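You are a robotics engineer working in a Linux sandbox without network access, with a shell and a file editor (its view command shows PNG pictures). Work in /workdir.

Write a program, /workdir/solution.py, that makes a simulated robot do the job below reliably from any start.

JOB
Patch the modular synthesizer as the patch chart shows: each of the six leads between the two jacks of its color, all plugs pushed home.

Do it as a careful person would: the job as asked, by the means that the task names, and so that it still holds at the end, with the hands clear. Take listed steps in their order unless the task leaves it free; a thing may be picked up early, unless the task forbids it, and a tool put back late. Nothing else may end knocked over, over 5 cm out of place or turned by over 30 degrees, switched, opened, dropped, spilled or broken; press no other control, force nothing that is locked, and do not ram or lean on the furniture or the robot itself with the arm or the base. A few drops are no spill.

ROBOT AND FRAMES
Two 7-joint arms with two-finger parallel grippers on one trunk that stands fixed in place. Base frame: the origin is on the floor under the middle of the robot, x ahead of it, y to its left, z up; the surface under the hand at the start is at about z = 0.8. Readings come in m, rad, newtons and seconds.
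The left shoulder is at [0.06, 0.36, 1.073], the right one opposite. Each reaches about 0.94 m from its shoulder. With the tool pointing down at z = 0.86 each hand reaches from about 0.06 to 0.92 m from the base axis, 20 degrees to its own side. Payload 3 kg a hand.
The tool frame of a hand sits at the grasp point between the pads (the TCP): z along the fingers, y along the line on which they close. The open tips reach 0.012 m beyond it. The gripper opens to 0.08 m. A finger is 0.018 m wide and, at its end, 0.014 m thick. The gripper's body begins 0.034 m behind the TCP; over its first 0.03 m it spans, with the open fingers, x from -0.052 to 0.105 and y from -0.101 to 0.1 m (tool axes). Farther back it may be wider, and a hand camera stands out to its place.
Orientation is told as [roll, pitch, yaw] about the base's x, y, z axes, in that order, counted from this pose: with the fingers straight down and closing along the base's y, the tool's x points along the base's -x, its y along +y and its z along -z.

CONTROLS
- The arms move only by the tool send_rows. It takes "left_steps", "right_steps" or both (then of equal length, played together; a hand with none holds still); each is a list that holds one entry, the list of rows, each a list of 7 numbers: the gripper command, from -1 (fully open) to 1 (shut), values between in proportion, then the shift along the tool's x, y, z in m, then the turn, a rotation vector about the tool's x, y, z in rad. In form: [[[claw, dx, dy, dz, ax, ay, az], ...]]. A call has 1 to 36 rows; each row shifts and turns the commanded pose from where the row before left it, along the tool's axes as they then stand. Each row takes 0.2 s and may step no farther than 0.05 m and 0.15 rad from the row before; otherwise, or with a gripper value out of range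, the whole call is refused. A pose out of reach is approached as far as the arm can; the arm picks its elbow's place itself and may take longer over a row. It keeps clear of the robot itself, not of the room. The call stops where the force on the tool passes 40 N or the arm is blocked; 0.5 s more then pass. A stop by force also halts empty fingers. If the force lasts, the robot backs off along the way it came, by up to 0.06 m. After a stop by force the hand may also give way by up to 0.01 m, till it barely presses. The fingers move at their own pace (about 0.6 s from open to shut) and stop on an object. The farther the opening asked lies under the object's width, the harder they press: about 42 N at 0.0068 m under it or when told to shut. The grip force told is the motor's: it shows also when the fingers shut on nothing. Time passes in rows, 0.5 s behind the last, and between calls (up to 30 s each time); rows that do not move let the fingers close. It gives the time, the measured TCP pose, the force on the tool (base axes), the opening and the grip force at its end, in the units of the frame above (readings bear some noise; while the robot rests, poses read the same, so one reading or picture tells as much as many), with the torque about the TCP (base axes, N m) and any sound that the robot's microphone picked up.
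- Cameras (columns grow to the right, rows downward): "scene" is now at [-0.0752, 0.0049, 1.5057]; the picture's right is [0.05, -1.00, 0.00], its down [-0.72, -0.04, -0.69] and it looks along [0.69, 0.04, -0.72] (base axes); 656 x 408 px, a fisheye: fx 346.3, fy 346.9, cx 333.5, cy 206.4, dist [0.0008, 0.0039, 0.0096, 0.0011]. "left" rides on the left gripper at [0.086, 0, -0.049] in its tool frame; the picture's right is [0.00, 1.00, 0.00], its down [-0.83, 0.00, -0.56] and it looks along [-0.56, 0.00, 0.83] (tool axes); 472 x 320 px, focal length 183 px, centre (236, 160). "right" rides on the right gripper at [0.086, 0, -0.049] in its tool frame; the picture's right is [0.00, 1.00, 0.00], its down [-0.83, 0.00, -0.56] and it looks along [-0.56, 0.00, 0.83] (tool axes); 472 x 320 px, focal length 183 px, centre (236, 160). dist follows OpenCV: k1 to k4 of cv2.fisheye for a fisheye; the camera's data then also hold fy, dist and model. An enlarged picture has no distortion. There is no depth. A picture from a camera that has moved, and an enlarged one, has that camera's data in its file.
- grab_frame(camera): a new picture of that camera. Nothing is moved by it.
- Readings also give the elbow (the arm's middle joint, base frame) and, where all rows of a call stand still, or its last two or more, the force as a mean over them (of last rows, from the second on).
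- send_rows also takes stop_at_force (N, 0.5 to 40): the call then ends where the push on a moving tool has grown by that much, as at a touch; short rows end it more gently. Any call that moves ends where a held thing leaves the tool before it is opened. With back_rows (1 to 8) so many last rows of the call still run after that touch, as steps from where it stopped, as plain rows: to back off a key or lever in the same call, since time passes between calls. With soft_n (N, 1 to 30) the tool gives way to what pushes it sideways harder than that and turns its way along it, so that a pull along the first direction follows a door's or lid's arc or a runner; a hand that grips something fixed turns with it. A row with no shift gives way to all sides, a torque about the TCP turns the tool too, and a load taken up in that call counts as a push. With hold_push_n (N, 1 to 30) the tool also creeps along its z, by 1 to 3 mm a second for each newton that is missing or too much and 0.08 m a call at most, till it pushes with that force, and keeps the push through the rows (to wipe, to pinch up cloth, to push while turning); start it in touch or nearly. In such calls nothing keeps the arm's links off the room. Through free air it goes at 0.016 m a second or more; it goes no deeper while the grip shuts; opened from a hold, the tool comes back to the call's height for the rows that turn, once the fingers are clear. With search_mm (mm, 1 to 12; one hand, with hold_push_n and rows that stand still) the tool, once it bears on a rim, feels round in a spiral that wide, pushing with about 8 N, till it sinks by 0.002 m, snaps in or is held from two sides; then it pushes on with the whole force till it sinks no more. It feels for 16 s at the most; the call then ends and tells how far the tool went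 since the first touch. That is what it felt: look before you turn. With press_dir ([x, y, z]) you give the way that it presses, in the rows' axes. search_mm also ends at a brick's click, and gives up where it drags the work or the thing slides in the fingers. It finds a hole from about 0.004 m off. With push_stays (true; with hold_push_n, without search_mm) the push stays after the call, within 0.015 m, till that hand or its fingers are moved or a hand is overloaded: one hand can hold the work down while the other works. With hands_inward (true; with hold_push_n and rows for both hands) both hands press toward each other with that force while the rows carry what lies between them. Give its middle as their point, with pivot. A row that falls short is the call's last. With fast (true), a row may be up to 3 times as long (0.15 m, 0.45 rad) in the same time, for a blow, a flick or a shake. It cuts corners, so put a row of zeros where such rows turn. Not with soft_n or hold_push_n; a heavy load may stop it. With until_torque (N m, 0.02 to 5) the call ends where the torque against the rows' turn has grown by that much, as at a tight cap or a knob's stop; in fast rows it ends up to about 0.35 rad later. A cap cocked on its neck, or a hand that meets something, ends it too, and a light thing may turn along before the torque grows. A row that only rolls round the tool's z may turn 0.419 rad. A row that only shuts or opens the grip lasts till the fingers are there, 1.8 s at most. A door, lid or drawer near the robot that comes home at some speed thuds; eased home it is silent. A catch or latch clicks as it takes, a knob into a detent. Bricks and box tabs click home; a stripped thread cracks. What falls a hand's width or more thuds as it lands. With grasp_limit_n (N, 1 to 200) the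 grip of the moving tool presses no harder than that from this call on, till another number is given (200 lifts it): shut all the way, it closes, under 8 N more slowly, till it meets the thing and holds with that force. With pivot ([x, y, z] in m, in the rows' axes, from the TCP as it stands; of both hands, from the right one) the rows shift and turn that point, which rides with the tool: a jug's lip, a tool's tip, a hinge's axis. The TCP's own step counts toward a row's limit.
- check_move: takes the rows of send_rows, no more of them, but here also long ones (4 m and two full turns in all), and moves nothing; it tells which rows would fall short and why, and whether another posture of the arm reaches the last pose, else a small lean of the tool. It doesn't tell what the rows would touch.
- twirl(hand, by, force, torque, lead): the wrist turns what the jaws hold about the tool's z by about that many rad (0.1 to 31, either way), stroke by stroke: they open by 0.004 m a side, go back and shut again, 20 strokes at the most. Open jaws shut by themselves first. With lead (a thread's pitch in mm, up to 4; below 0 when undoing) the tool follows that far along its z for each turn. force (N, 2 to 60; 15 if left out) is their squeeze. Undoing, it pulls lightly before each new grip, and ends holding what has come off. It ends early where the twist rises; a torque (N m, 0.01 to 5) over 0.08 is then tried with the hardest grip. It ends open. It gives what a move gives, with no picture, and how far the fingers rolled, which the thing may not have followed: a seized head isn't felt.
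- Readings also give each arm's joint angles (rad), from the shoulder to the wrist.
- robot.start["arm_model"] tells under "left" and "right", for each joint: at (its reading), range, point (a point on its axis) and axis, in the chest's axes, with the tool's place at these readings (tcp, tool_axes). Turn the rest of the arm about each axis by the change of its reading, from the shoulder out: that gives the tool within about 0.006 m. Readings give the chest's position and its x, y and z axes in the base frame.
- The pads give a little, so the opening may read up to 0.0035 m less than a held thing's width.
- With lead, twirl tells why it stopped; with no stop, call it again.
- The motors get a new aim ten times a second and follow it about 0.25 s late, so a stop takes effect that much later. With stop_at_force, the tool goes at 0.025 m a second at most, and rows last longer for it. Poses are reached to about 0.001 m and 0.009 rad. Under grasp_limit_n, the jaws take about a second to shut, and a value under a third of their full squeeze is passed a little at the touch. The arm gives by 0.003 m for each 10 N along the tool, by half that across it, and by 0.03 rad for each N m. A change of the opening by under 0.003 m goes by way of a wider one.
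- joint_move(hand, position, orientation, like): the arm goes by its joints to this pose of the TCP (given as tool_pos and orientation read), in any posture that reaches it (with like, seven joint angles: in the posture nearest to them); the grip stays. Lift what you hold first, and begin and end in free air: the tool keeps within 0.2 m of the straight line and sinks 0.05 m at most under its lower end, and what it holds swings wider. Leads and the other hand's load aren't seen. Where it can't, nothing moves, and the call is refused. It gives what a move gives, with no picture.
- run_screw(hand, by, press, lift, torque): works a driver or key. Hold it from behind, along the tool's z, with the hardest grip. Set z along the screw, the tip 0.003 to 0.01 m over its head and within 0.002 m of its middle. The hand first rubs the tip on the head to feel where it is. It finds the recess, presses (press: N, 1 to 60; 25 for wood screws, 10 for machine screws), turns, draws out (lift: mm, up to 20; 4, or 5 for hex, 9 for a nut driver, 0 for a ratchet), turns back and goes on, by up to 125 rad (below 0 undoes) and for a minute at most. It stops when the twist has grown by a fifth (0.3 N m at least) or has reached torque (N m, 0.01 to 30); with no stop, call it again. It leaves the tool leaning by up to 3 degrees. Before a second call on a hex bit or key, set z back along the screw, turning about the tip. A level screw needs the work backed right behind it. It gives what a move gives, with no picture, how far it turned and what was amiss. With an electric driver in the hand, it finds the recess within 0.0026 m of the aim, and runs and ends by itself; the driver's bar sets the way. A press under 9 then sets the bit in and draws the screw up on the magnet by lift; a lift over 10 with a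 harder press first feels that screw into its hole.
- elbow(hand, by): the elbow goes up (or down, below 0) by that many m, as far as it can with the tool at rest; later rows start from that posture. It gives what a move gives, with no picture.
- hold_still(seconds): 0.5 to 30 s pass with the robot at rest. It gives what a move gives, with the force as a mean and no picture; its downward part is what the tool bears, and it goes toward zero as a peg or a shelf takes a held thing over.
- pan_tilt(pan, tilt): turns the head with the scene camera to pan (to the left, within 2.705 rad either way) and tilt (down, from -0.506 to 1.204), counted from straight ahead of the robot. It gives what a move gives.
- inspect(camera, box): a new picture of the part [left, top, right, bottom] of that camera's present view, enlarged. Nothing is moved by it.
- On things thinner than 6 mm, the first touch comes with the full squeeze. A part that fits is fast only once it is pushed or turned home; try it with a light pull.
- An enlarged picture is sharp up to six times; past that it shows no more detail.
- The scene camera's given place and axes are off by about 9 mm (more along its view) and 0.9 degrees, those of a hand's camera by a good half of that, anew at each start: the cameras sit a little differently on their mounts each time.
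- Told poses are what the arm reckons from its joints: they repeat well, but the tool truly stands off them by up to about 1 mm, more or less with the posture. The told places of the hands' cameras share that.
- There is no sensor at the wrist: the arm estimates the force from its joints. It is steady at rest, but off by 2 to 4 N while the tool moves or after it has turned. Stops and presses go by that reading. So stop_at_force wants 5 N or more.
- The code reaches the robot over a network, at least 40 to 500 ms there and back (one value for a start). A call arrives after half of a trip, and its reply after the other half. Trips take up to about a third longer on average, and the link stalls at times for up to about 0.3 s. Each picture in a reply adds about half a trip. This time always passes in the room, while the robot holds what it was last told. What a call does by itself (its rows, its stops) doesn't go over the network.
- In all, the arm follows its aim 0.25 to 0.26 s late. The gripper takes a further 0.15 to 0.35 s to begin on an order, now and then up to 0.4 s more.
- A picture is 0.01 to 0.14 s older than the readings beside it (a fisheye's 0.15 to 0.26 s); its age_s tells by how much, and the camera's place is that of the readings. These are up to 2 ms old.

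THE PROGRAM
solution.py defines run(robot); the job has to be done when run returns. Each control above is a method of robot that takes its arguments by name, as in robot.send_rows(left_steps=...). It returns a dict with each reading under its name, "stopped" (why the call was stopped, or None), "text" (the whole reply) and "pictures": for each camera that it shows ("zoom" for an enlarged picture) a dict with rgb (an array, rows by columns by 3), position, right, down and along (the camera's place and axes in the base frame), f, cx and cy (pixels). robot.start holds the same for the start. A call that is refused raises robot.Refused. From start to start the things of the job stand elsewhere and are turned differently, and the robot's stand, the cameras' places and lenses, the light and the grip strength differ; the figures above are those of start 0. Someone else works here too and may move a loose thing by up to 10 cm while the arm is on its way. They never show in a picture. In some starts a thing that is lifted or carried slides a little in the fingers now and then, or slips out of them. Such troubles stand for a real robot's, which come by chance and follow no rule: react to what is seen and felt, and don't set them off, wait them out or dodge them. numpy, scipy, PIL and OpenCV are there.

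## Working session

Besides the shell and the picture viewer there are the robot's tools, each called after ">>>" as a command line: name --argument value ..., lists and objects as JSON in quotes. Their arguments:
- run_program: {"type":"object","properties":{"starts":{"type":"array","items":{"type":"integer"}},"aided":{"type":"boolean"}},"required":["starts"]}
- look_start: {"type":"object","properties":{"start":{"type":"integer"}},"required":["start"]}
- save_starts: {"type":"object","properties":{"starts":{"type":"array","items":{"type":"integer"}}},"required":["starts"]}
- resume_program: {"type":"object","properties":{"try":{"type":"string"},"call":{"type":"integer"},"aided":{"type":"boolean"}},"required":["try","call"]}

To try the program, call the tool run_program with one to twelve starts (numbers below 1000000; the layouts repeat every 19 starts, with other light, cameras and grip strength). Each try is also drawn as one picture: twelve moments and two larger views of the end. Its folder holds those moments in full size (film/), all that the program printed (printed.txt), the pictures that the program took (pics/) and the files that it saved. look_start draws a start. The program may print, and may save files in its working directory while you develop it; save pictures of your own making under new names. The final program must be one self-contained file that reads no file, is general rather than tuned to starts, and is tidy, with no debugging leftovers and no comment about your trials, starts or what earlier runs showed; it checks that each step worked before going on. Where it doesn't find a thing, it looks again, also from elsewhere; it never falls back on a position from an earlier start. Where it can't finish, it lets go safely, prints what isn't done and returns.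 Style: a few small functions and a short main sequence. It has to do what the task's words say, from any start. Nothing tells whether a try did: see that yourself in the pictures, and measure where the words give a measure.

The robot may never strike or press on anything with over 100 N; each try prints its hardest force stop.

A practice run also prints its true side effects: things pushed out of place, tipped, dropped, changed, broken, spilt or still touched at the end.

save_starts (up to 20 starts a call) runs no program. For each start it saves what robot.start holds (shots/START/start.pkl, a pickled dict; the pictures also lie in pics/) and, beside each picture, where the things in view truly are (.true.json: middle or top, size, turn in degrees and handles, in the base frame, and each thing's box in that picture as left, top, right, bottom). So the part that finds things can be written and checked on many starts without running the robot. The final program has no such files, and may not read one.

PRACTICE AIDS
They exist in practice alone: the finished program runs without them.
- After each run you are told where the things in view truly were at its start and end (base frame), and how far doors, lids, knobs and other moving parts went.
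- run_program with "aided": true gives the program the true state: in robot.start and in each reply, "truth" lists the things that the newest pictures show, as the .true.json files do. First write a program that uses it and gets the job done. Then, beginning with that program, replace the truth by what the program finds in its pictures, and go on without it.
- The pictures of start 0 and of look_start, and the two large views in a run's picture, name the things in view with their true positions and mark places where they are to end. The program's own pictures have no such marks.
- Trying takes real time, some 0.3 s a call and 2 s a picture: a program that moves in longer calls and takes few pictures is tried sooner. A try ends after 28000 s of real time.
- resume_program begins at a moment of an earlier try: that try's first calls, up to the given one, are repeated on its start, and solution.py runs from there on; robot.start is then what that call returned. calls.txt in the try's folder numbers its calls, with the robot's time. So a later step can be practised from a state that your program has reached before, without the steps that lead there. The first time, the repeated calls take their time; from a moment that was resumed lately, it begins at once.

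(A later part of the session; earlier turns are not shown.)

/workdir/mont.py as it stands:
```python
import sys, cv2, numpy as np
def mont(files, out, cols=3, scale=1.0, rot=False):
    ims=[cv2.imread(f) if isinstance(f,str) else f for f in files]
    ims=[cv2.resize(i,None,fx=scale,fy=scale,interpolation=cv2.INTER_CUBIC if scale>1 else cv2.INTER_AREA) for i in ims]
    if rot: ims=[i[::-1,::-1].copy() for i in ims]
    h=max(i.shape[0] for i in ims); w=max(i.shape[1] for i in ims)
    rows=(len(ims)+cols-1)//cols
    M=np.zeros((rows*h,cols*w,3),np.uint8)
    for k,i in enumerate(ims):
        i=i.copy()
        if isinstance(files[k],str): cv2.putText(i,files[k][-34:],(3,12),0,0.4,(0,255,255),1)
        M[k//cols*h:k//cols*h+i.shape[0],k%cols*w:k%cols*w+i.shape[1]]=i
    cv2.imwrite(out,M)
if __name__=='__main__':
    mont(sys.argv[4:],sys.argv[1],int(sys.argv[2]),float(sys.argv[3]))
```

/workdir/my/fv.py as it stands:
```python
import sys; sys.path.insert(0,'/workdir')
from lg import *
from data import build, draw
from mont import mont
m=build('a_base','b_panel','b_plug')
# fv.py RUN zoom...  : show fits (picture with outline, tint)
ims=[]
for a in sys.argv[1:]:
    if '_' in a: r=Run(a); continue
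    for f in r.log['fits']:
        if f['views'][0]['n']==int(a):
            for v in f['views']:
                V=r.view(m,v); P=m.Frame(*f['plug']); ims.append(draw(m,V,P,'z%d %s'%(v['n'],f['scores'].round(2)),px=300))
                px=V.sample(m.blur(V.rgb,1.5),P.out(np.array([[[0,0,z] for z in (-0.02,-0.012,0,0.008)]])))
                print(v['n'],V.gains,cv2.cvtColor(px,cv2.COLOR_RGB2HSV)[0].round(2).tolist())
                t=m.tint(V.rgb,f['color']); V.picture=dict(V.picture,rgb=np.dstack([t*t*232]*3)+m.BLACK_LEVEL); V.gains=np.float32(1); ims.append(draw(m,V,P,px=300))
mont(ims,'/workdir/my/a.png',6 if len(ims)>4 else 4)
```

```bash
cd /workdir && python lg.py c 017_start21 92 117 | cut -c1-250;  python lg.py c 017_start63 136 143 left | cut -c1-250; python lg.py z 017_start70 4 0.72 82-90 28 29 168; cp my/a.png my/a1.png; python my/fv.py 017_start21 28 30 32 >/dev/null
```

```text
92 142.3 plug_in/back_out send_ l [ 0.569 -0.086  0.94 ] F[-2.4, -0.2, -2.9] g0.0109 q[ 0.2  0.5  0.5  1.9  0.9  0.6 -1.8] r [ 0.499 -0.272  0.884] F[0.2, 0.0, -0.6] g0.017 q[-1.5  1.   1.5  2.8 -2.5  1.1  1.8]
93 145.8 hand_over send_ l [ 0.478 -0.18   0.935] F[-3.8, -0.7, -1.4] g0.0109 q[ 0.1  0.7  0.8  1.9  1.4  0.7 -2. ] r [ 0.447 -0.198  0.989] F[-2.4, 1.6, 0.6] g0.024 q[-1.5  1.2  1.8  2.5 -0.8  1.1  1.1]
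97 151.3 hand_over/take send_ l [ 0.478 -0.179  0.934] F[-5.0, 0.9, -2.3] g0.0109 q[ 0.1  0.7  0.8  1.9  1.4  0.7 -2. ] r [ 0.477 -0.193  0.954] F[2.1, -0.6, 1.9] g0.024 q[-1.4  1.1  1.6  2.5 -1.   1.   1.2]
98 152.2 hand_over/take send_ l [ 0.479 -0.178  0.934] F[-4.0, 1.1, -2.9] g0.0109 q[ 0.1  0.7  0.8  1.9  1.4  0.7 -2. ] r [ 0.477 -0.193  0.954] F[1.2, -1.0, 2.3] g0.024 q[-1.4  1.1  1.6  2.5 -1.   1.   1.2]
99 153.9 hand_over/take send_ l [ 0.479 -0.178  0.933] F[-2.0, -0.7, -3.4] g0.0109 q[ 0.1  0.7  0.8  1.9  1.4  0.7 -2. ] r [ 0.448 -0.197  0.987] F[1.2, 0.8, 0.2] g0.024 q[-1.5  1.1  1.8  2.5 -0.8  1.1  1.1]
100 155.6 step_back send_ l [ 0.479 -0.178  0.973] F[-2.3, -0.6, -2.0] g0.0109 q[ 0.   0.6  0.8  2.   1.4  0.7 -1.9] r [ 0.448 -0.198  1.027] F[0.7, 0.3, 0.9] g0.024 q[-1.5  1.2  1.9  2.5 -0.8  1.2  1.1]
101 157.8 hand_over send_ l [ 0.479 -0.179  0.933] F[-4.3, -0.3, -1.9] g0.0109 q[ 0.1  0.7  0.8  1.9  1.4  0.7 -2. ] r [ 0.448 -0.198  0.988] F[0.3, -2.3, 2.7] g0.024 q[-1.5  1.2  1.8  2.5 -0.8  1.1  1.1]
105 163.4 hand_over/take send_ l [ 0.48  -0.178  0.933] F[-1.3, 0.1, -4.3] g0.0108 q[ 0.1  0.7  0.8  1.9  1.4  0.7 -2. ] r [ 0.483 -0.193  0.951] F[-3.4, -0.6, 3.9] g0.024 q[-1.4  1.1  1.6  2.5 -0.9  1.   1.1]
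106 169.0 hand_over/take send_ l [ 0.478 -0.181  0.933] F[-3.2, -3.6, -5.0] g0.0108 q[ 0.1  0.7  0.8  1.9  1.4  0.7 -2. ] r [ 0.484 -0.192  0.95 ] F[0.4, 4.2, 2.2] g0.0179 q[-1.4  1.1  1.6  2.5 -0.9  1.   1.1]
107 171.1 hand_over/take send_ l [ 0.479 -0.179  0.933] F[-5.6, 0.5, -1.9] g0.0109 q[ 0.1  0.7  0.8  1.9  1.4  0.7 -2. ] r [ 0.485 -0.191  0.951] F[-0.8, 0.1, -1.6] g0.0239 q[-1.4  1.1  1.6  2.5 -0.9  1.   1.1]
108 173.0 hand_over/take send_ l [ 0.479 -0.179  0.933] F[-4.4, 0.4, -2.3] g0.0109 q[ 0.1  0.7  0.8  1.9  1.4  0.7 -2. ] r [ 0.448 -0.198  0.987] F[1.5, -1.6, -1.7] g0.0239 q[-1.5  1.1  1.8  2.5 -0.8  1.1  1.1]
109 174.7 step_back send_ l [ 0.479 -0.178  0.973] F[-5.1, 0.5, -1.6] g0.0109 q[ 0.   0.6  0.8  1.9  1.4  0.7 -1.9] r [ 0.448 -0.198  1.027] F[0.9, -1.1, 0.0] g0.0239 q[-1.5  1.2  1.9  2.5 -0.8  1.2  1.1]
110 176.9 hand_over send_ l [ 0.479 -0.179  0.933] F[-3.3, 0.3, -1.8] g0.0109 q[ 0.1  0.7  0.8  1.9  1.4  0.7 -2. ] r [ 0.448 -0.198  0.987] F[0.1, -1.2, 0.9] g0.0239 q[-1.5  1.2  1.8  2.5 -0.9  1.1  1.1]
114 182.4 hand_over/take send_ l [ 0.479 -0.179  0.933] F[-2.8, 0.5, -2.6] g0.0108 q[ 0.1  0.7  0.8  1.9  1.4  0.7 -2. ] r [ 0.484 -0.193  0.95 ] F[-1.0, 1.0, 0.8] g0.0239 q[-1.3  1.2  1.6  2.4 -0.9  1.1  1.1]
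115 183.6 hand_over/take send_ l [ 0.479 -0.179  0.933] F[-2.8, 0.4, -1.4] g0.0109 q[ 0.1  0.7  0.8  1.9  1.4  0.7 -2. ] r [ 0.484 -0.193  0.95 ] F[-1.0, 0.6, 0.6] g0.011 q[-1.3  1.2  1.6  2.4 -0.9  1.1  1.1]
116 184.9 hand_over send_ l [ 0.479 -0.179  0.933] F[-3.1, 0.3, -1.5] g0.0299 q[ 0.1  0.7  0.8  1.9  1.4  0.7 -2. ] r [ 0.484 -0.193  0.95 ] F[-0.6, 1.2, -0.3] g0.011 q[-1.3  1.2  1.6  2.4 -0.9  1.1  1.1]
117 187.6 hand_over send_ l [ 0.502 -0.024  0.982] F[-3.7, -0.6, -1.9] g0.0299 q[-0.3  0.4  0.8  2.2  1.4  1.  -2. ] r [ 0.484 -0.193  0.95 ] F[-0.4, 0.6, -0.7] g0.011 q[-1.3  1.2  1.6  2.4 -0.9  1.1  1.1]
137 221.0 pick_up send_ l [0.692 0.105 0.854] F[-0.8, -0.6, 0.0] g0.018 q[ 0.1  0.7  0.4  1.7 -0.3  0.8 -1. ]
140 225.9 pick_up/take send_ l [0.692 0.105 0.82 ] F[0.9, 0.3, -0.3] g0.018 q[ 0.1  0.8  0.4  1.7 -0.4  0.8 -1. ]
141 226.8 pick_up/take send_ l [0.692 0.105 0.82 ] F[0.6, 1.2, -1.4] g0.018 q[ 0.1  0.8  0.4  1.7 -0.4  0.8 -1. ]
142 228.3 pick_up/take send_ l [0.692 0.106 0.853] F[-0.7, 1.5, 0.7] g0.018 q[ 0.1  0.7  0.4  1.7 -0.3  0.8 -1. ]
143 230.1 step_back send_ l [0.692 0.106 0.893] F[-0.7, -0.2, -0.6] g0.018 q[ 0.   0.6  0.4  1.7 -0.3  0.9 -1.1]
```

View /workdir/my/a1.png

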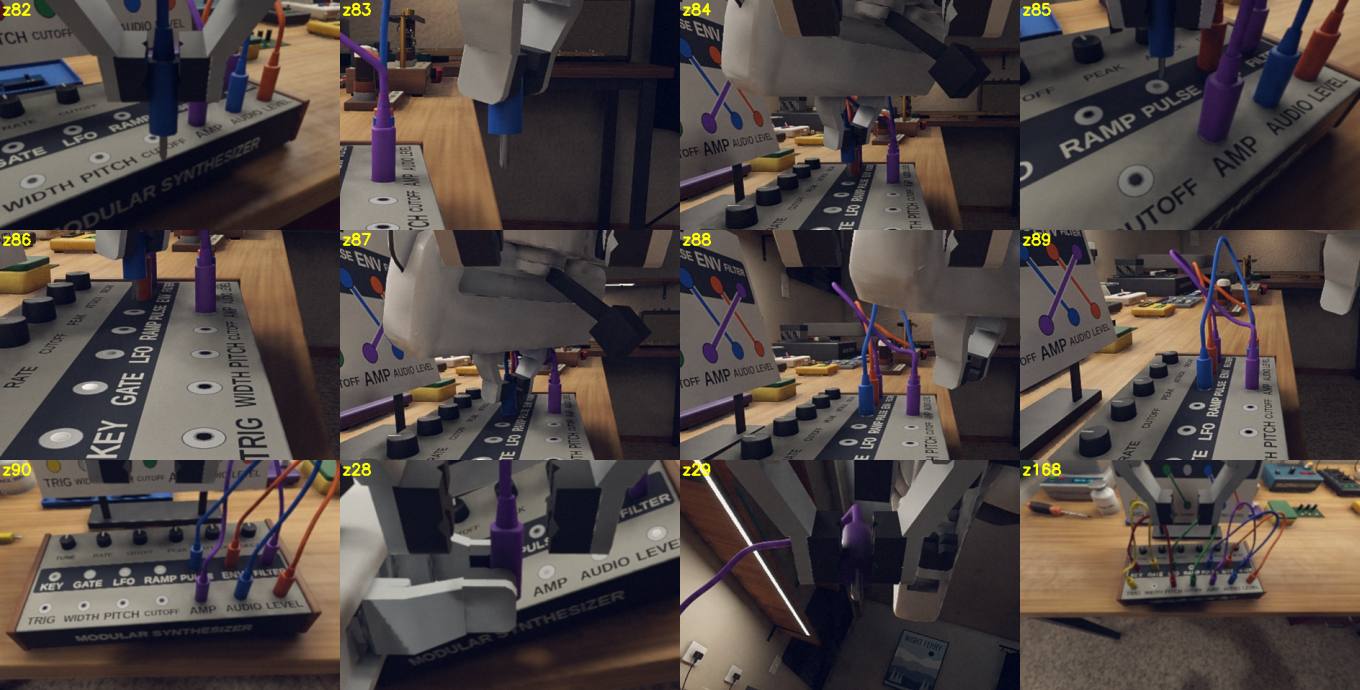

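View /workdir/my/a.png

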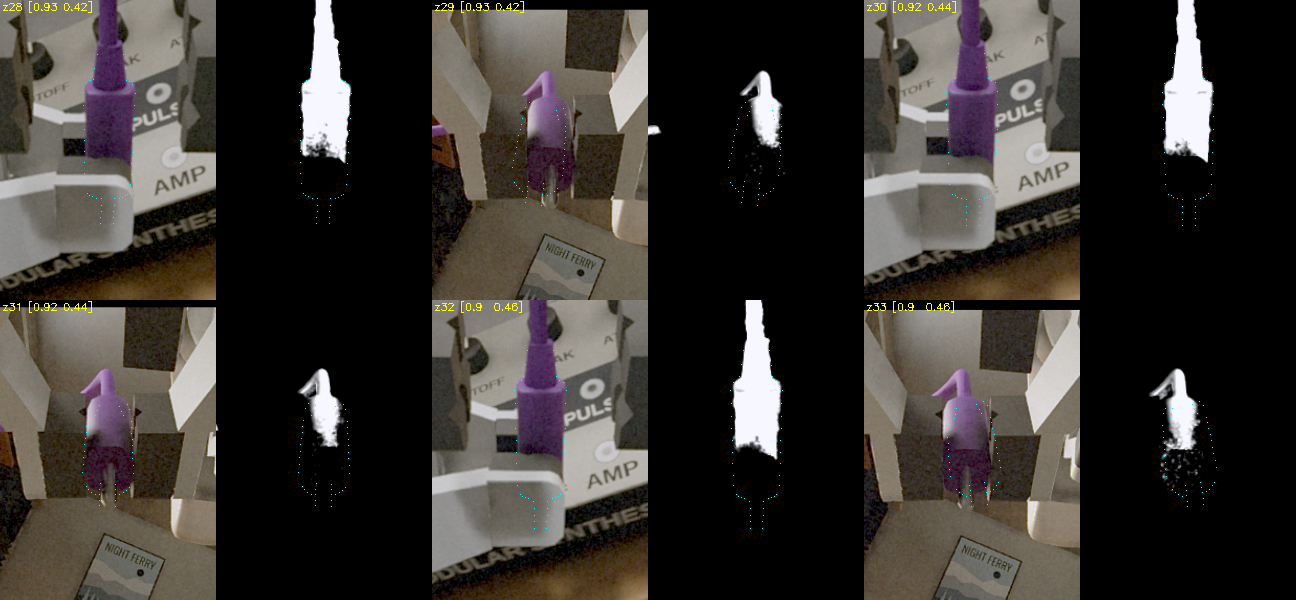

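```bash
cd /workdir && ls && wc -l src/*.py && cat src/a_base.py
```

```text
ba.py
data.py
ed.py
geo.py
kin.py
lg.py
lib0.py
mk.py
mont.py
my
pics
pl.sh
pv.py
runs
shots
solution.py
src
start0
syn.py
v.py
vis.py
  203 src/a_base.py
  112 src/b_panel.py
  134 src/b_plug.py
  128 src/c_survey.py
  148 src/d_steps.py
   64 src/dbg.py
   57 src/e_main.py
   77 src/t1.py
   82 src/t2.py
 1005 total
"""Patches the modular synthesizer as its patch chart shows.

The left hand lifts a lead by one plug. The right hand takes the hanging plug and pushes it home,
then takes the other plug from the left hand and pushes that home too.
"""
import contextlib
import itertools

import cv2
import numpy as np
from scipy.optimize import least_squares
from scipy.spatial.transform import Rotation

X, Y, Z = np.eye(3)


class Setback(Exception):
    """A step did not work out."""


# ---------------------------------------------------------------- geometry

def unit(v):
    v = np.asarray(v, float)
    return v / np.linalg.norm(v, axis=-1, keepdims=True)


def turn(rotvec):
    return Rotation.from_rotvec(rotvec).as_matrix()


def turn_between(a, b):
    return Rotation.from_matrix(a.T @ b).as_rotvec()


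def axes(z, x):
    """Right-handed axes with the given z and an x as near to the given one as can be."""
    z = unit(z)
    y = unit(np.cross(z, x))
    return np.stack([np.cross(y, z), y, z], 1)


class Frame:
    """A place p with axes R."""

    def __init__(self, p, R=np.eye(3)):
        self.p, self.R = np.array(p, float), np.array(R, float)
        self.x, self.y, self.z = self.R.T

    def out(self, local):
        return np.asarray(local) @ self.R.T + self.p

    def into(self, points):
        return (np.asarray(points) - self.p) @ self.R

    def shifted(self, by):
        return Frame(self.p + by, self.R)

    def inverse(self):
        return Frame(-self.p @ self.R, self.R.T)

    def apart(self, other):
        """The distance and the angle to another frame."""
        return np.linalg.norm([other.p - self.p, turn_between(self.R, other.R)], axis=1)

    def __matmul__(self, inner):
        return Frame(self.out(inner.p), self.R @ inner.R)


# ---------------------------------------------------------------- the robot

DOWN = axes(-Z, -X)
CAMERA = Frame([0.086, 0.0, -0.0486], axes([-0.562, 0.0, 0.827], Y))
SHOULDERS = {"left": np.array([0.06, 0.36, 1.073]), "right": np.array([0.06, -0.36, 1.073])}
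PARKED = {"left": Frame([0.45, 0.3, 1.1], DOWN), "right": Frame([0.45, -0.6, 1.1], DOWN)}
# The right elbow has to stand outward, or the wrist can't bend far enough to come at a plug from the front.
POSTURES = {"left": [0.1, -0.5, 0.0, 2.5, 0.0, 1.2, 0.1], "right": [-2.1, 1.15, 1.8, 2.3, -1.1, 1.4, 0.1]}
BLACK_LEVEL = np.array([6, 8, 23], np.float32)


class View:
    """A hand camera's picture; mount corrects the camera's told place and axes, gains its color cast."""

    def __init__(self, picture, mount, gains=1.0):
        self.picture, self.gains = picture, np.float32(gains)
        self.focal, self.centre = picture["f"], np.array([picture["cx"], picture["cy"]]) - 0.5
        told = Frame(picture["position"], axes(picture["along"], picture["right"]))
        self.eye = told @ Frame(mount[:3], turn(mount[3:]))

    @property
    def rgb(self):
        return np.maximum(self.picture["rgb"] - BLACK_LEVEL, 0) / (255 - BLACK_LEVEL) * self.gains

    def project(self, points):
        seen = self.eye.into(points)
        return self.centre + self.focal * seen[..., :2] / np.maximum(seen[..., 2:], 1e-3)

    def sample(self, image, points):
        pixels = self.project(points).astype(np.float32)
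        return cv2.remap(image, pixels[..., 0], pixels[..., 1], cv2.INTER_LINEAR)


class Arm:
    """One arm: aim is its commanded pose, gap its commanded opening, grasp the held plug in the tool's frame."""

    def __init__(self, rig, name):
        self.rig, self.name = rig, name
        self.bias, self.mount, self.gains = np.zeros(3), np.zeros(6), np.ones(3)
        self.bias = rig.state["pictures"][name]["position"] - (self.pose @ CAMERA).p
        self.aim, self.gap, self.grasp = self.pose, 0.08, None

    def read(self, what):
        return np.array(self.rig.state[f"{self.name}_{what}"])

    @property
    def pose(self):
        R = Rotation.from_euler("xyz", self.read("orientation")).as_matrix() @ DOWN
        return Frame(self.read("tool_pos") + self.bias, R)

    @property
    def holding(self):
        return self.gap == 0 and self.read("finger_gap") > 0.001

    def within_reach(self, goal):
        """The goal, drawn toward the shoulder if the wrist would have to be too far from it."""
        way = goal.out(-Z * 0.207) - SHOULDERS[self.name]
        way -= 0.088 * unit(way - goal.z * (way @ goal.z))
        return goal.shifted(-unit(way) * max(0.0, np.linalg.norm(way) - 0.71))

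    def rows_to(self, goal, count):
        shift, spin = self.aim.into(goal.p) / count, turn_between(self.aim.R, goal.R) / count
        self.aim = goal
        return [np.r_[1 - self.gap / 0.04, shift @ turn(spin * i), spin].tolist() for i in range(count)]

    def move(self, *path, **options):
        self.rig.move({self: path}, **options)

    def park(self):
        """Goes up and out of the way, and takes up its usual posture again, since the elbow wanders."""
        goal = PARKED[self.name]
        self.move(self.within_reach(self.aim.shifted(Z * max(0.0, 1.03 - self.aim.p[2]))), goal, step=0.045)
        with contextlib.suppress(Setback):
            self.rig.call("joint_move", hand=self.name, position=goal.p.tolist(), orientation=[0, 0, 0], like=POSTURES[self.name])
        self.aim = self.pose

    def grip(self, gap):
        self.gap = gap
        self.rig.call("send_rows", **{f"{self.name}_steps": [self.rows_to(self.aim, 1)]})

    def look(self, point, size):
        """An enlarged picture that spans at least size (m) around the point."""
        seen, middle = (self.pose @ CAMERA).into(point), np.array([236.0, 160.0])
        half = middle * np.clip(183 * size / 320 / seen[2], 0.17, 1.0)
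        centre = np.clip(middle + 183 * seen[:2] / seen[2], half, 2 * middle - half)
        box = np.r_[centre - half, centre + half].round().astype(int).tolist()
        if not self.rig.resting:
            self.rig.call("hold_still", seconds=0.5)
        return View(self.rig.call("inspect", camera=self.name, box=box)["pictures"]["zoom"], self.mount, self.gains)


class Rig:
    """The robot, its latest readings, all that it has heard, and where it last saw the panel."""

    def __init__(self, robot):
        self.robot, self.state = robot, dict(robot.start)
        self.left, self.right = Arm(self, "left"), Arm(self, "right")
        self.resting, self.heard, self.panel = True, "", None
        self.plugged = {}  # for each jack with a plug in it, whether that is home
        self.lift = []  # the way by which the lead in hand left the table

    def call(self, control, **arguments):
        try:
            reply = getattr(self.robot, control)(**arguments)
        except self.robot.Refused as refusal:
            raise Setback(str(refusal)) from refusal
        self.state.update(reply)
        self.resting = control in ("hold_still", "inspect")
        self.heard += "".join(line for line in reply["text"].splitlines() if line.startswith("heard"))
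        return reply

    def move(self, paths, step=0.03, touching=False, **options):
        """Takes the arms through their poses together. Unless they are to be touching something, they have to arrive."""
        rows = {arm: [] for arm in paths}
        for goals in zip(*paths.values()):
            count = max(max(arm.aim.apart(goal) / [step, 0.12]) for arm, goal in zip(paths, goals))
            for arm, goal in zip(paths, goals):
                rows[arm] += arm.rows_to(goal, int(count) + 1)
        stopped = None
        for first in range(0, max(map(len, rows.values())), 36):
            steps = {f"{arm.name}_steps": [rows[arm][first:first + 36]] for arm in paths}
            stopped = stopped or self.call("send_rows", **steps, **options)["stopped"]
        if stopped or any(max(arm.aim.apart(arm.pose) / [0.015, 0.08]) > 1 for arm in paths):
            for arm in paths:
                arm.aim = arm.pose
            if not touching:
                raise Setback(f"a move was cut short ({stopped})")


def viewpoint(eye, target, side):
    """The tool's pose that has its camera at the eye, facing the target, and on that side of the hand."""
    return Frame(eye, axes(target - eye, np.cross(target - eye, side))) @ CAMERA.inverse()
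```

```bash
cd /workdir && cat src/b_panel.py src/b_plug.py
```

```text
# ---------------------------------------------------------------- seeing the panel

# The panel's frame lies between the two rows of jacks: x to the back, y to the left.
JACKS = np.array([[x, 0.037 * (3 - k), 0.0] for x in (0.02, -0.02) for k in range(7)])
KNOBS = np.array([[0.069, 0.042 * (2.5 - k), 0.0] for k in range(6)])


def grid(half_x, half_y, step):
    """Points of a plane laid out as a picture: x up, y to the left."""
    x, y = (np.arange(round(half / step), -round(half / step) - 1, -1) * step for half in (half_x, half_y))
    return np.stack(np.broadcast_arrays(x[:, None], y, 0.0), -1)


def blur(image, sigma):
    return cv2.GaussianBlur(image, (0, 0), sigma)


def panel_print(points):
    """How bright the panel is at these points of its own frame."""
    jack, knob = (np.linalg.norm(points[..., None, :] - spots, axis=-1).min(-1) for spots in (JACKS, KNOBS))
    image = np.where((abs(points[..., 0] - 0.0155) < 0.0165) & (abs(points[..., 1]) < 0.128), 0.2, 0.8)
    image[jack < 0.006] = 0.9
    image[(jack < 0.0021) | (knob < 0.009)] = 0.15
    return image.astype(np.float32)


def best_match(image, pattern, step):
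    """How well the pattern fits at best, and how far from the image's middle."""
    grain = np.random.default_rng(0).random(image.shape, np.float32) * 0.02  # so that blank parts match nothing
    fits = cv2.matchTemplate(image + grain, pattern, cv2.TM_CCOEFF_NORMED)
    place = np.unravel_index(fits.argmax(), fits.shape)
    return fits.max(), np.r_[((np.array(fits.shape) - 1) / 2 - place) * step, 0.0]


def find_panel(view, guess, reach, degrees):
    """The panel's frame, within that reach and that turn of the guess, or None."""
    def detail(image):
        return blur(np.log(image + 0.05), 0.7) - blur(np.log(image + 0.05), 6)

    middle, gray, found = X * 0.024, view.rgb.mean(2), []
    pattern = detail(blur(panel_print(grid(0.09, 0.13, 0.0005)), 2)[::4, ::4])[:67]
    for yaw in np.radians(np.arange(-degrees, degrees + 1, 2)):
        frame = Frame(guess.p, guess.R @ turn(Z * yaw))
        image = view.sample(gray, frame.out(middle + grid(0.066 + reach, 0.13 + reach, 0.002)))
        score, shift = best_match(detail(image), pattern, 0.002)
        found.append((score, frame.shifted(frame.R @ shift)))
    score, panel = max(found, key=lambda match: match[0])
    print('panel score', score)#DBG
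    return panel if score > 0.45 else None


def find_jacks(view, panel, reach):
    """The free jacks in the picture: their numbers and their pixels."""
    gray, numbers, shifts = view.rgb.mean(2), [], []
    for number, jack in enumerate(JACKS):
        pattern = blur(panel_print(jack + grid(0.0075, 0.0075, 0.00025)), 1.8)
        image = view.sample(gray, panel.out(jack + grid(0.0075 + reach, 0.0075 + reach, 0.00025)))
        score, shift = best_match(image, pattern, 0.00025)
        if score > 0.72:
            numbers.append(number)
            shifts.append(shift)
    if not numbers:
        return np.zeros(0, int), np.zeros((0, 2))
    shifts = np.array(shifts)
    agree = np.linalg.norm(shifts[:, None] - shifts, axis=-1) < 0.005
    kept = agree[agree.sum(1).argmax()]
    return np.array(numbers)[kept], view.project(panel.out(JACKS[numbers] + shifts))[kept]


def jack_errors(view, panel, numbers, pixels):
    """By how many mm the jacks are seen beside their places."""
    points = panel.out(JACKS[numbers])
    return ((view.project(points) - pixels) * view.eye.into(points)[:, 2:] / view.focal * 1000).ravel()


def nudged(panel, by):
    return panel @ Frame(by[:3], turn(Z * by[3]))


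def refit_panel(views, panel, reach):
    """The panel's frame as the jacks in these views give it, or None if too few are near their places."""
    sightings = [(view, find_jacks(view, panel, reach)) for view in views]
    print('   jacks', [len(j[0]) for _, j in sightings], end=' ')#DBG
    if sum(len(numbers) for _, (numbers, _) in sightings) < 3:
        return None

    def errors(by):
        return np.concatenate([jack_errors(view, nudged(panel, by), *jacks) for view, jacks in sightings] + [by * [500, 500, 1000, 100]])

    print(least_squares(errors, np.zeros(4), loss="soft_l1", x_scale=0.001).x * 1000)#DBG
    return nudged(panel, least_squares(errors, np.zeros(4), loss="soft_l1", x_scale=0.001).x * [1, 1, 0, 1])


def calibrate(rig, sightings):
    """Fits the panel's place and both cameras' mounts to the sightings of the jacks; gives the worst misfit in mm."""
    def misfits(v):
        mounts = {rig.left: v[4:10], rig.right: v[10:]}
        return [jack_errors(View(picture, mounts[arm]), nudged(rig.panel, v), *jacks) for arm, picture, jacks in sightings]

    v = least_squares(lambda v: np.concatenate(misfits(v) + [v[:4] * 20, v[4:] * 200]), np.zeros(16), loss="soft_l1", x_scale=0.001).x
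    worst = max(np.median(abs(errors)) for errors in misfits(v))
    rig.panel, rig.left.mount, rig.right.mount = nudged(rig.panel, v), v[4:10], v[10:]
    print('(%d %.1f)' % (len(sightings[-1][2][0]), worst), end=' ')#DBG
    return worst


def color_gains(view, panel):
    """The gains that give the bare panel its usual, slightly warm gray."""
    gray = np.median(view.sample(view.rgb, panel.out(grid(0.01, 0.1, 0.002) - X * 0.015)), axis=(0, 1)) + 0.001
    return np.array([1.05, 1.01, 0.94]) * gray.mean() / gray


# ---------------------------------------------------------------- seeing plugs and the chart

# Hue, its tolerance (both in degrees) and the saturation that a lead has at least.
COLORS = {"red": (3, 6, 0.72), "orange": (18, 5, 0.8), "yellow": (49, 7, 0.66),
          "green": (122, 22, 0.48), "blue": (215, 16, 0.5), "purple": (283, 20, 0.48)}
# A plug's frame lies on its axis with z toward the pin; these are places along that axis.
PIN_TIP, BODY_FRONT, BODY_REAR, SLEEVE_END = 0.0245, 0.0105, -0.0155, -0.0245
BODY_RADIUS, PIN_RADIUS = 0.006, 0.00175
LYING = [0.0003, 0.005, 0.005, 0.003, 0.1]  # the spread of a plug on the table, whose x is up


def tint(rgb, color):
    """How much each pixel is of this color, from 0 to 1."""
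    middle, tolerance, least = COLORS[color]
    hue, saturation, value = cv2.split(cv2.cvtColor(blur(rgb, 0.7), cv2.COLOR_RGB2HSV))
    off = abs((hue + 14 * (0.5 - value) - middle + 180) % 360 - 180)  # shadows look redder
    return np.clip(2 - off / tolerance, 0, 1) * np.clip(1 + (saturation - least) / 0.25, 0, 1) * np.clip(value / 0.03 - 1, 0, 1)


def outline(sides, rims, margins):
    """Pairs of points just inside and just outside a round thing's outline, as weights of outline_axes."""
    edge = [([along, sign * radius, 0, 0], [0, sign, 0, 0]) for along, radius in sides for sign in (-1, 1)]
    for along, radius, angles in rims:
        edge += [([along, radius * np.cos(a), radius * np.sin(a), 0], [0, np.cos(a), 0, np.sin(a)]) for a in np.radians(angles)]
    points, normals = np.array(edge).transpose(1, 0, 2)
    return np.array([np.concatenate([points + sign * margin * normals for margin in margins]) for sign in (-1, 1)])


SIDES = [(along, BODY_RADIUS) for along in np.linspace(-0.0145, 0.0095, 9)] + [(-0.0175, 0.0038), (-0.02, 0.0034), (-0.023, 0.0029)]
FRONT_RIM, REAR_RIM = (BODY_FRONT, BODY_RADIUS, (30, 40, 50, 60, 120, 130, 140, 150)), (BODY_REAR, BODY_RADIUS, (-25, -40, -140, -155))
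WHOLE_OUTLINE = outline(SIDES, [FRONT_RIM, REAR_RIM], (0.0004, 0.001, 0.003))
REAR_OUTLINE = outline([side for side in SIDES if side[0] < -0.003], [REAR_RIM], (0.0004, 0.001, 0.002))
PIN_OUTLINE = outline([(along, PIN_RADIUS) for along in np.linspace(0.014, 0.022, 5)], [], (0.0004,))


def outline_axes(eye, centres, pins):
    """For each plug: its axis, the way across it, the way to its front rim's far edge, and its axis as the eye sees it."""
    sight = unit(centres - eye)
    across = unit(np.cross(pins, sight))
    forward = np.cross(sight, across)
    rim = np.cross(across, pins)
    rim *= np.sign((rim * forward).sum(1, keepdims=True))
    return np.stack([pins, across, rim, forward], 1)


def outline_scores(view, layers, body, centres, pins):
    """How well plugs at these places explain a picture's layers: the tint, then the three channels."""
    basis = outline_axes(view.eye.p, centres, pins)
    inside, outside = (view.sample(layers[0], centres[:, None] + points @ basis) for points in body)
    metal, beside = (view.sample(layers[1], centres[:, None] + points @ basis) for points in PIN_OUTLINE)
    return (inside - outside).mean(1) + 0.15 * np.tanh(np.linalg.norm(metal - beside, axis=2) / 0.15).mean(1)


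def fit_plug(views, color, guess, spread, body=WHOLE_OUTLINE):
    """The plug's frame that fits the views best, and its score in each view.

    spread says how far it may be from the guess: along its x, y and z, and leaning toward its x and y."""
    layers = [(tint(view.rgb, color), np.sqrt(blur(view.rgb, 1.0))) for view in views]
    random = np.random.default_rng(0)
    tries = random.normal(size=(3000, 5))
    for _ in range(14):
        offsets = tries * spread
        centres, pins = guess.out(offsets[:, :3]), unit(offsets[:, 3:] @ guess.R.T[:2] + guess.z)
        scores = np.array([outline_scores(view, layer, body, centres, pins) for view, layer in zip(views, layers)])
        order = np.argsort(0.004 * (tries ** 2).sum(1) - scores.sum(0))
        best = tries[order[:25]]
        tries = np.r_[best, np.repeat(best, 20, 0) + random.normal(size=(500, 5)) * 10 ** random.uniform(-2, 0, (500, 5))]
    return Frame(centres[order[0]], axes(pins[order[0]], guess.x)), scores[:, order[0]]


def plug_pattern(yaw):
    """Weights that respond to a plug seen from above: its body and cable in color, and none around them."""
    along, across, _ = np.moveaxis(grid(0.04, 0.04, 0.001) @ turn(Z * yaw), -1, 0)
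    body = (abs(across) < 0.005) & (along > BODY_REAR) & (along < BODY_FRONT)
    cable = (abs(across) < 0.002) & (along > -0.034) & (along < -0.02)
    beside = (abs(abs(across) - 0.011) < 0.004) & (abs(along + 0.005) < 0.02)
    ahead = (abs(across) < 0.004) & (along > 0.014) & (along < 0.028)
    return sum(weight * part / part.sum() for weight, part in ((0.7, body), (0.3, cable), (-1.0, beside), (-1.0, ahead)))


def lying_plugs(view, color, area, reach):
    """The likeliest plugs of this color that lie in the area's plane, within reach of its middle."""
    points = area.out(grid(reach, reach, 0.001))
    image = view.sample(tint(view.rgb, color), points)
    yaws = np.radians(np.arange(0, 360, 10))
    fits = np.array([cv2.filter2D(image, -1, plug_pattern(yaw)) for yaw in yaws])
    plugs = []
    while len(plugs) < 4 and fits.max() > 0.45:
        k, row, column = np.unravel_index(fits.argmax(), fits.shape)
        plugs.append(Frame(points[row, column], axes(area.R @ turn(Z * yaws[k]) @ X, Z)))
        plugs[-1].score = fits.max()#DBG
        fits[:, np.linalg.norm(points - plugs[-1].p, axis=-1) < 0.035] = 0
    lying_plugs.next = fits.max()#DBG
    return plugs


def fit_lying_plug(view, color, guess):
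    """The plug on the table near the guess, whichever way round it lies, and its score."""
    fits = [fit_plug([view], color, guess @ Frame(np.zeros(3), turn(X * angle)), LYING) for angle in (0, np.pi)]
    return max(((plug, score) for plug, (score,) in fits), key=lambda fit: fit[1])


def dot_pair(image):
    """The upper and the lower of two dots that a line joins, as pixels of an upright tint image of 1 mm each."""
    dots = blur(image, 4) - blur(image, 9)
    peaks = np.argwhere((dots == cv2.dilate(dots, np.ones((21, 21)))) & (dots > 0.15))
    pairs = [(upper, lower) for upper, lower in itertools.permutations(peaks, 2) if 35 < lower[0] - upper[0] < 100]

    def merit(pair):
        line = image[tuple(np.linspace(*pair, 30).round().astype(int).T)]
        return line.mean() * min(dots[tuple(dot)] for dot in pair)

    return max(pairs, key=merit, default=None)


def read_chart(view, panel):
    """For each color the numbers of its back and its front jack, or None if the dots don't fit the two rows."""
    image = view.sample(view.rgb, (panel @ Frame([0.15, 0, 0.1], axes(-X, Z))).out(grid(0.11, 0.26, 0.001)))
    pairs = [dot_pair(tint(image, color)) for color in COLORS]
    if any(pair is None for pair in pairs):
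        return None
    dots = np.array(pairs, np.float32)
    ranks = dots[..., 1].argsort(0).argsort(0)

    def misfit(numbers):
        places = np.float32(JACKS[numbers.ravel(), :2])
        mapping, _ = cv2.findHomography(places, dots.reshape(-1, 2))
        return abs(cv2.perspectiveTransform(places[None], mapping) - dots.reshape(-1, 2)).max()

    numbers = min((ranks + (ranks >= unused) + [0, 7] for unused in itertools.product(range(7), repeat=2)), key=misfit)
    print('chart misfit', misfit(numbers), numbers.tolist())#DBG
    return dict(zip(COLORS, numbers.tolist())) if misfit(numbers) < 6 else None
```

```bash
cd /workdir && cat src/c_survey.py
```

```text
# ---------------------------------------------------------------- looking around

TABLE, PANEL_HEIGHT = 0.8, 0.04
# Where each camera is calibrated from: its eye, how far left of the panel's middle it aims, and its side of the hand.
SURVEY = {
    "right": [([-0.06, 0.0, 0.24], 0.0, [-1, 0, 0]), ([-0.07, 0.1, 0.24], 0.0, [-1, 0.7, 0]),
              ([-0.07, 0.05, 0.29], 0.0, [0, 1, 0]), ([-0.07, -0.1, 0.24], 0.0, [-1, -0.7, 0]),
              ([-0.07, -0.05, 0.29], 0.0, [0, -1, 0]), ([-0.17, 0.0, 0.18], 0.0, [-1, 0, 0]),
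              ([-0.1, 0.0, 0.14], 0.0, [-1, 0, 0])],
    "left": [([-0.07, 0.27, 0.25], 0.0, [0, 1, 0]), ([-0.15, 0.2, 0.25], 0.0, [-1, 1, 0]),
             ([-0.25, 0.1, 0.25], 0.0, [-1, 0.3, 0]), ([-0.15, 0.22, 0.25], 0.0, [-1, -0.5, 0]),
             ([-0.13, 0.21, 0.13], 0.09, [-1, 1, 0]), ([-0.07, 0.26, 0.13], 0.09, [-0.3, 1, 0])],
}


def search_panel(rig):
    for place in ((0.65, -0.25), (0.58, -0.4), (0.62, -0.05)):
        area = Frame([*place, TABLE + PANEL_HEIGHT])
        rig.move({rig.right: [viewpoint(area.p + [-0.1, 0, 0.31], area.p, -X)], rig.left: [PARKED["left"]]})
        if panel := find_panel(rig.right.look(area.p, 1.0), area, 0.25, 24):
            return panel
    raise Setback("the synthesizer is not in sight")


def sight_jacks(rig, arm, sightings):
    """Calibrates the arm's camera on the empty jacks."""
    gains = []
    for eye, aside, side in SURVEY[arm.name]:
        target = rig.panel.p + Y * aside
        arm.move(arm.within_reach(viewpoint(rig.panel.p + eye, target, side)))
        view = arm.look(target, 0.3 - 1.5 * aside)
        jacks = find_jacks(view, rig.panel, 0.015)
        if len(jacks[0]) >= 4:
            sightings.append((arm, view.picture, jacks))
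            gains.append(color_gains(view, rig.panel))
            if calibrate(rig, sightings) > 3:
                raise Setback("the jacks are no longer where they were")
    if len(gains) < len(SURVEY[arm.name]) - 1:
        raise Setback("too few jacks are in sight")
    arm.gains = arm.gains * np.median(gains, axis=0)


def look_at_chart(rig):
    target = rig.panel.out([0.15, 0, 0.08])
    for eye in ([-0.17, 0, 0.2], [-0.15, 0.06, 0.16], [-0.2, -0.06, 0.24]):
        rig.right.move(viewpoint(rig.panel.out(eye), target, -X))
        if chart := read_chart(rig.right.look(target, 0.35), rig.panel):
            return chart
    raise Setback("the chart can't be read")


def survey(rig):
    """Finds the panel, calibrates both hand cameras on it, and gives what the chart says."""
    rig.panel, sightings = search_panel(rig), []
    sight_jacks(rig, rig.right, sightings)
    chart = look_at_chart(rig)
    rig.right.park()
    sight_jacks(rig, rig.left, sightings)
    rig.left.park()
    return chart


def upright(rig, place, yaw=0.0):
    """The frame of a plug at this place over the panel, with its pin down and its x to the front."""
    return rig.panel @ Frame(place, turn(Z * yaw) @ DOWN)


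def from_left(rig, place, pitch=45):
    """The left hand's pose at this place over the panel, with its fingers pointing to the right and down."""
    fingers = turn(X * np.radians(pitch)) @ -Y
    return rig.left.within_reach(rig.panel @ Frame(place, axes(fingers, Y)))


def watch_panel(rig, aside):
    """Finds the panel anew from the front, for it slides easily, and gives the view of it."""
    right, left = rig.right, rig.left
    for eye, size in (([-0.17, aside, 0.2], 0.24), ([-0.14, aside, 0.23], 0.5)):
        paths = {right: [viewpoint(rig.panel.out(eye), rig.panel.out(Y * aside / 2), -X)]}
        if left.holding:
            paths[left] = [from_left(rig, [-0.08, aside + 0.2, 0.18 if right.holding else 0.1])]
        rig.move(paths)
        view = right.look(rig.panel.p, size)
        if panel := find_panel(view, rig.panel, 0.13, round(50 * size)):
            rig.panel = refit_panel([view], panel, 0.006) or panel
            return view
    raise Setback("the synthesizer is not in sight")


def check_plugs(rig, chart):
    """Sees which plugs still stand in their jacks, and whether they are home."""
    colors = {jack: color for color, jacks in chart.items() for jack in jacks}
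    doubtful, found = set(rig.plugged), {}
    for aside in (0.02, -0.09, 0.1, -0.03, 0.06):
        view = watch_panel(rig, aside)
        for jack in sorted(doubtful):
            seat = upright(rig, JACKS[jack] + Z * BODY_FRONT)
            plug, (score,) = fit_plug([view], colors[jack], seat, [0.0003, 0.001, 0.004, 0.01, 0.02])
            if score > 0.5:
                found[jack] = plug.p[2] - seat.p[2] < 0.003
        doubtful -= {jack for jack, home in found.items() if home}
        if not doubtful:
            break
    rig.plugged = found


def see_plug(arms, color, guess, spread, least, body=WHOLE_OUTLINE):
    """The plug near the guess, as the cameras of these arms see it; least is the score that it must have."""
    views = [arm.look(guess.p, 0.07 + 6 * spread[2]) for arm in arms]
    plug, scores = fit_plug(views, color, guess, spread, body)
    if scores.clip(0).prod() < least ** len(arms):
        raise Setback(f"the {color} plug is not where it was expected")
    return plug


def find_lying_plug(rig, color):
    """A plug of this color on the table, by preference one whose pin points away from the synthesizer."""
    left = rig.left
    left.gap = 0.08
    for offset in ((0.07, 0.36), (0.0, 0.28), (0.15, 0.3), (0.07, 0.5)):
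        area = Frame([*rig.panel.p[:2] + offset, TABLE + BODY_RADIUS])
        left.move(left.within_reach(viewpoint(area.p + [-0.15, 0, 0.33], area.p, -X)))
        fits = [fit_lying_plug(left.look(guess.p, 0.1), color, guess)
                for guess in lying_plugs(left.look(area.p, 0.5), color, area, 0.28)]
        if plugs := [plug for plug, score in fits if score > 0.62]:
            return max(plugs, key=lambda plug: plug.z @ [-0.3, 1, 0])
    raise Setback(f"the {color} lead is not in sight")
```

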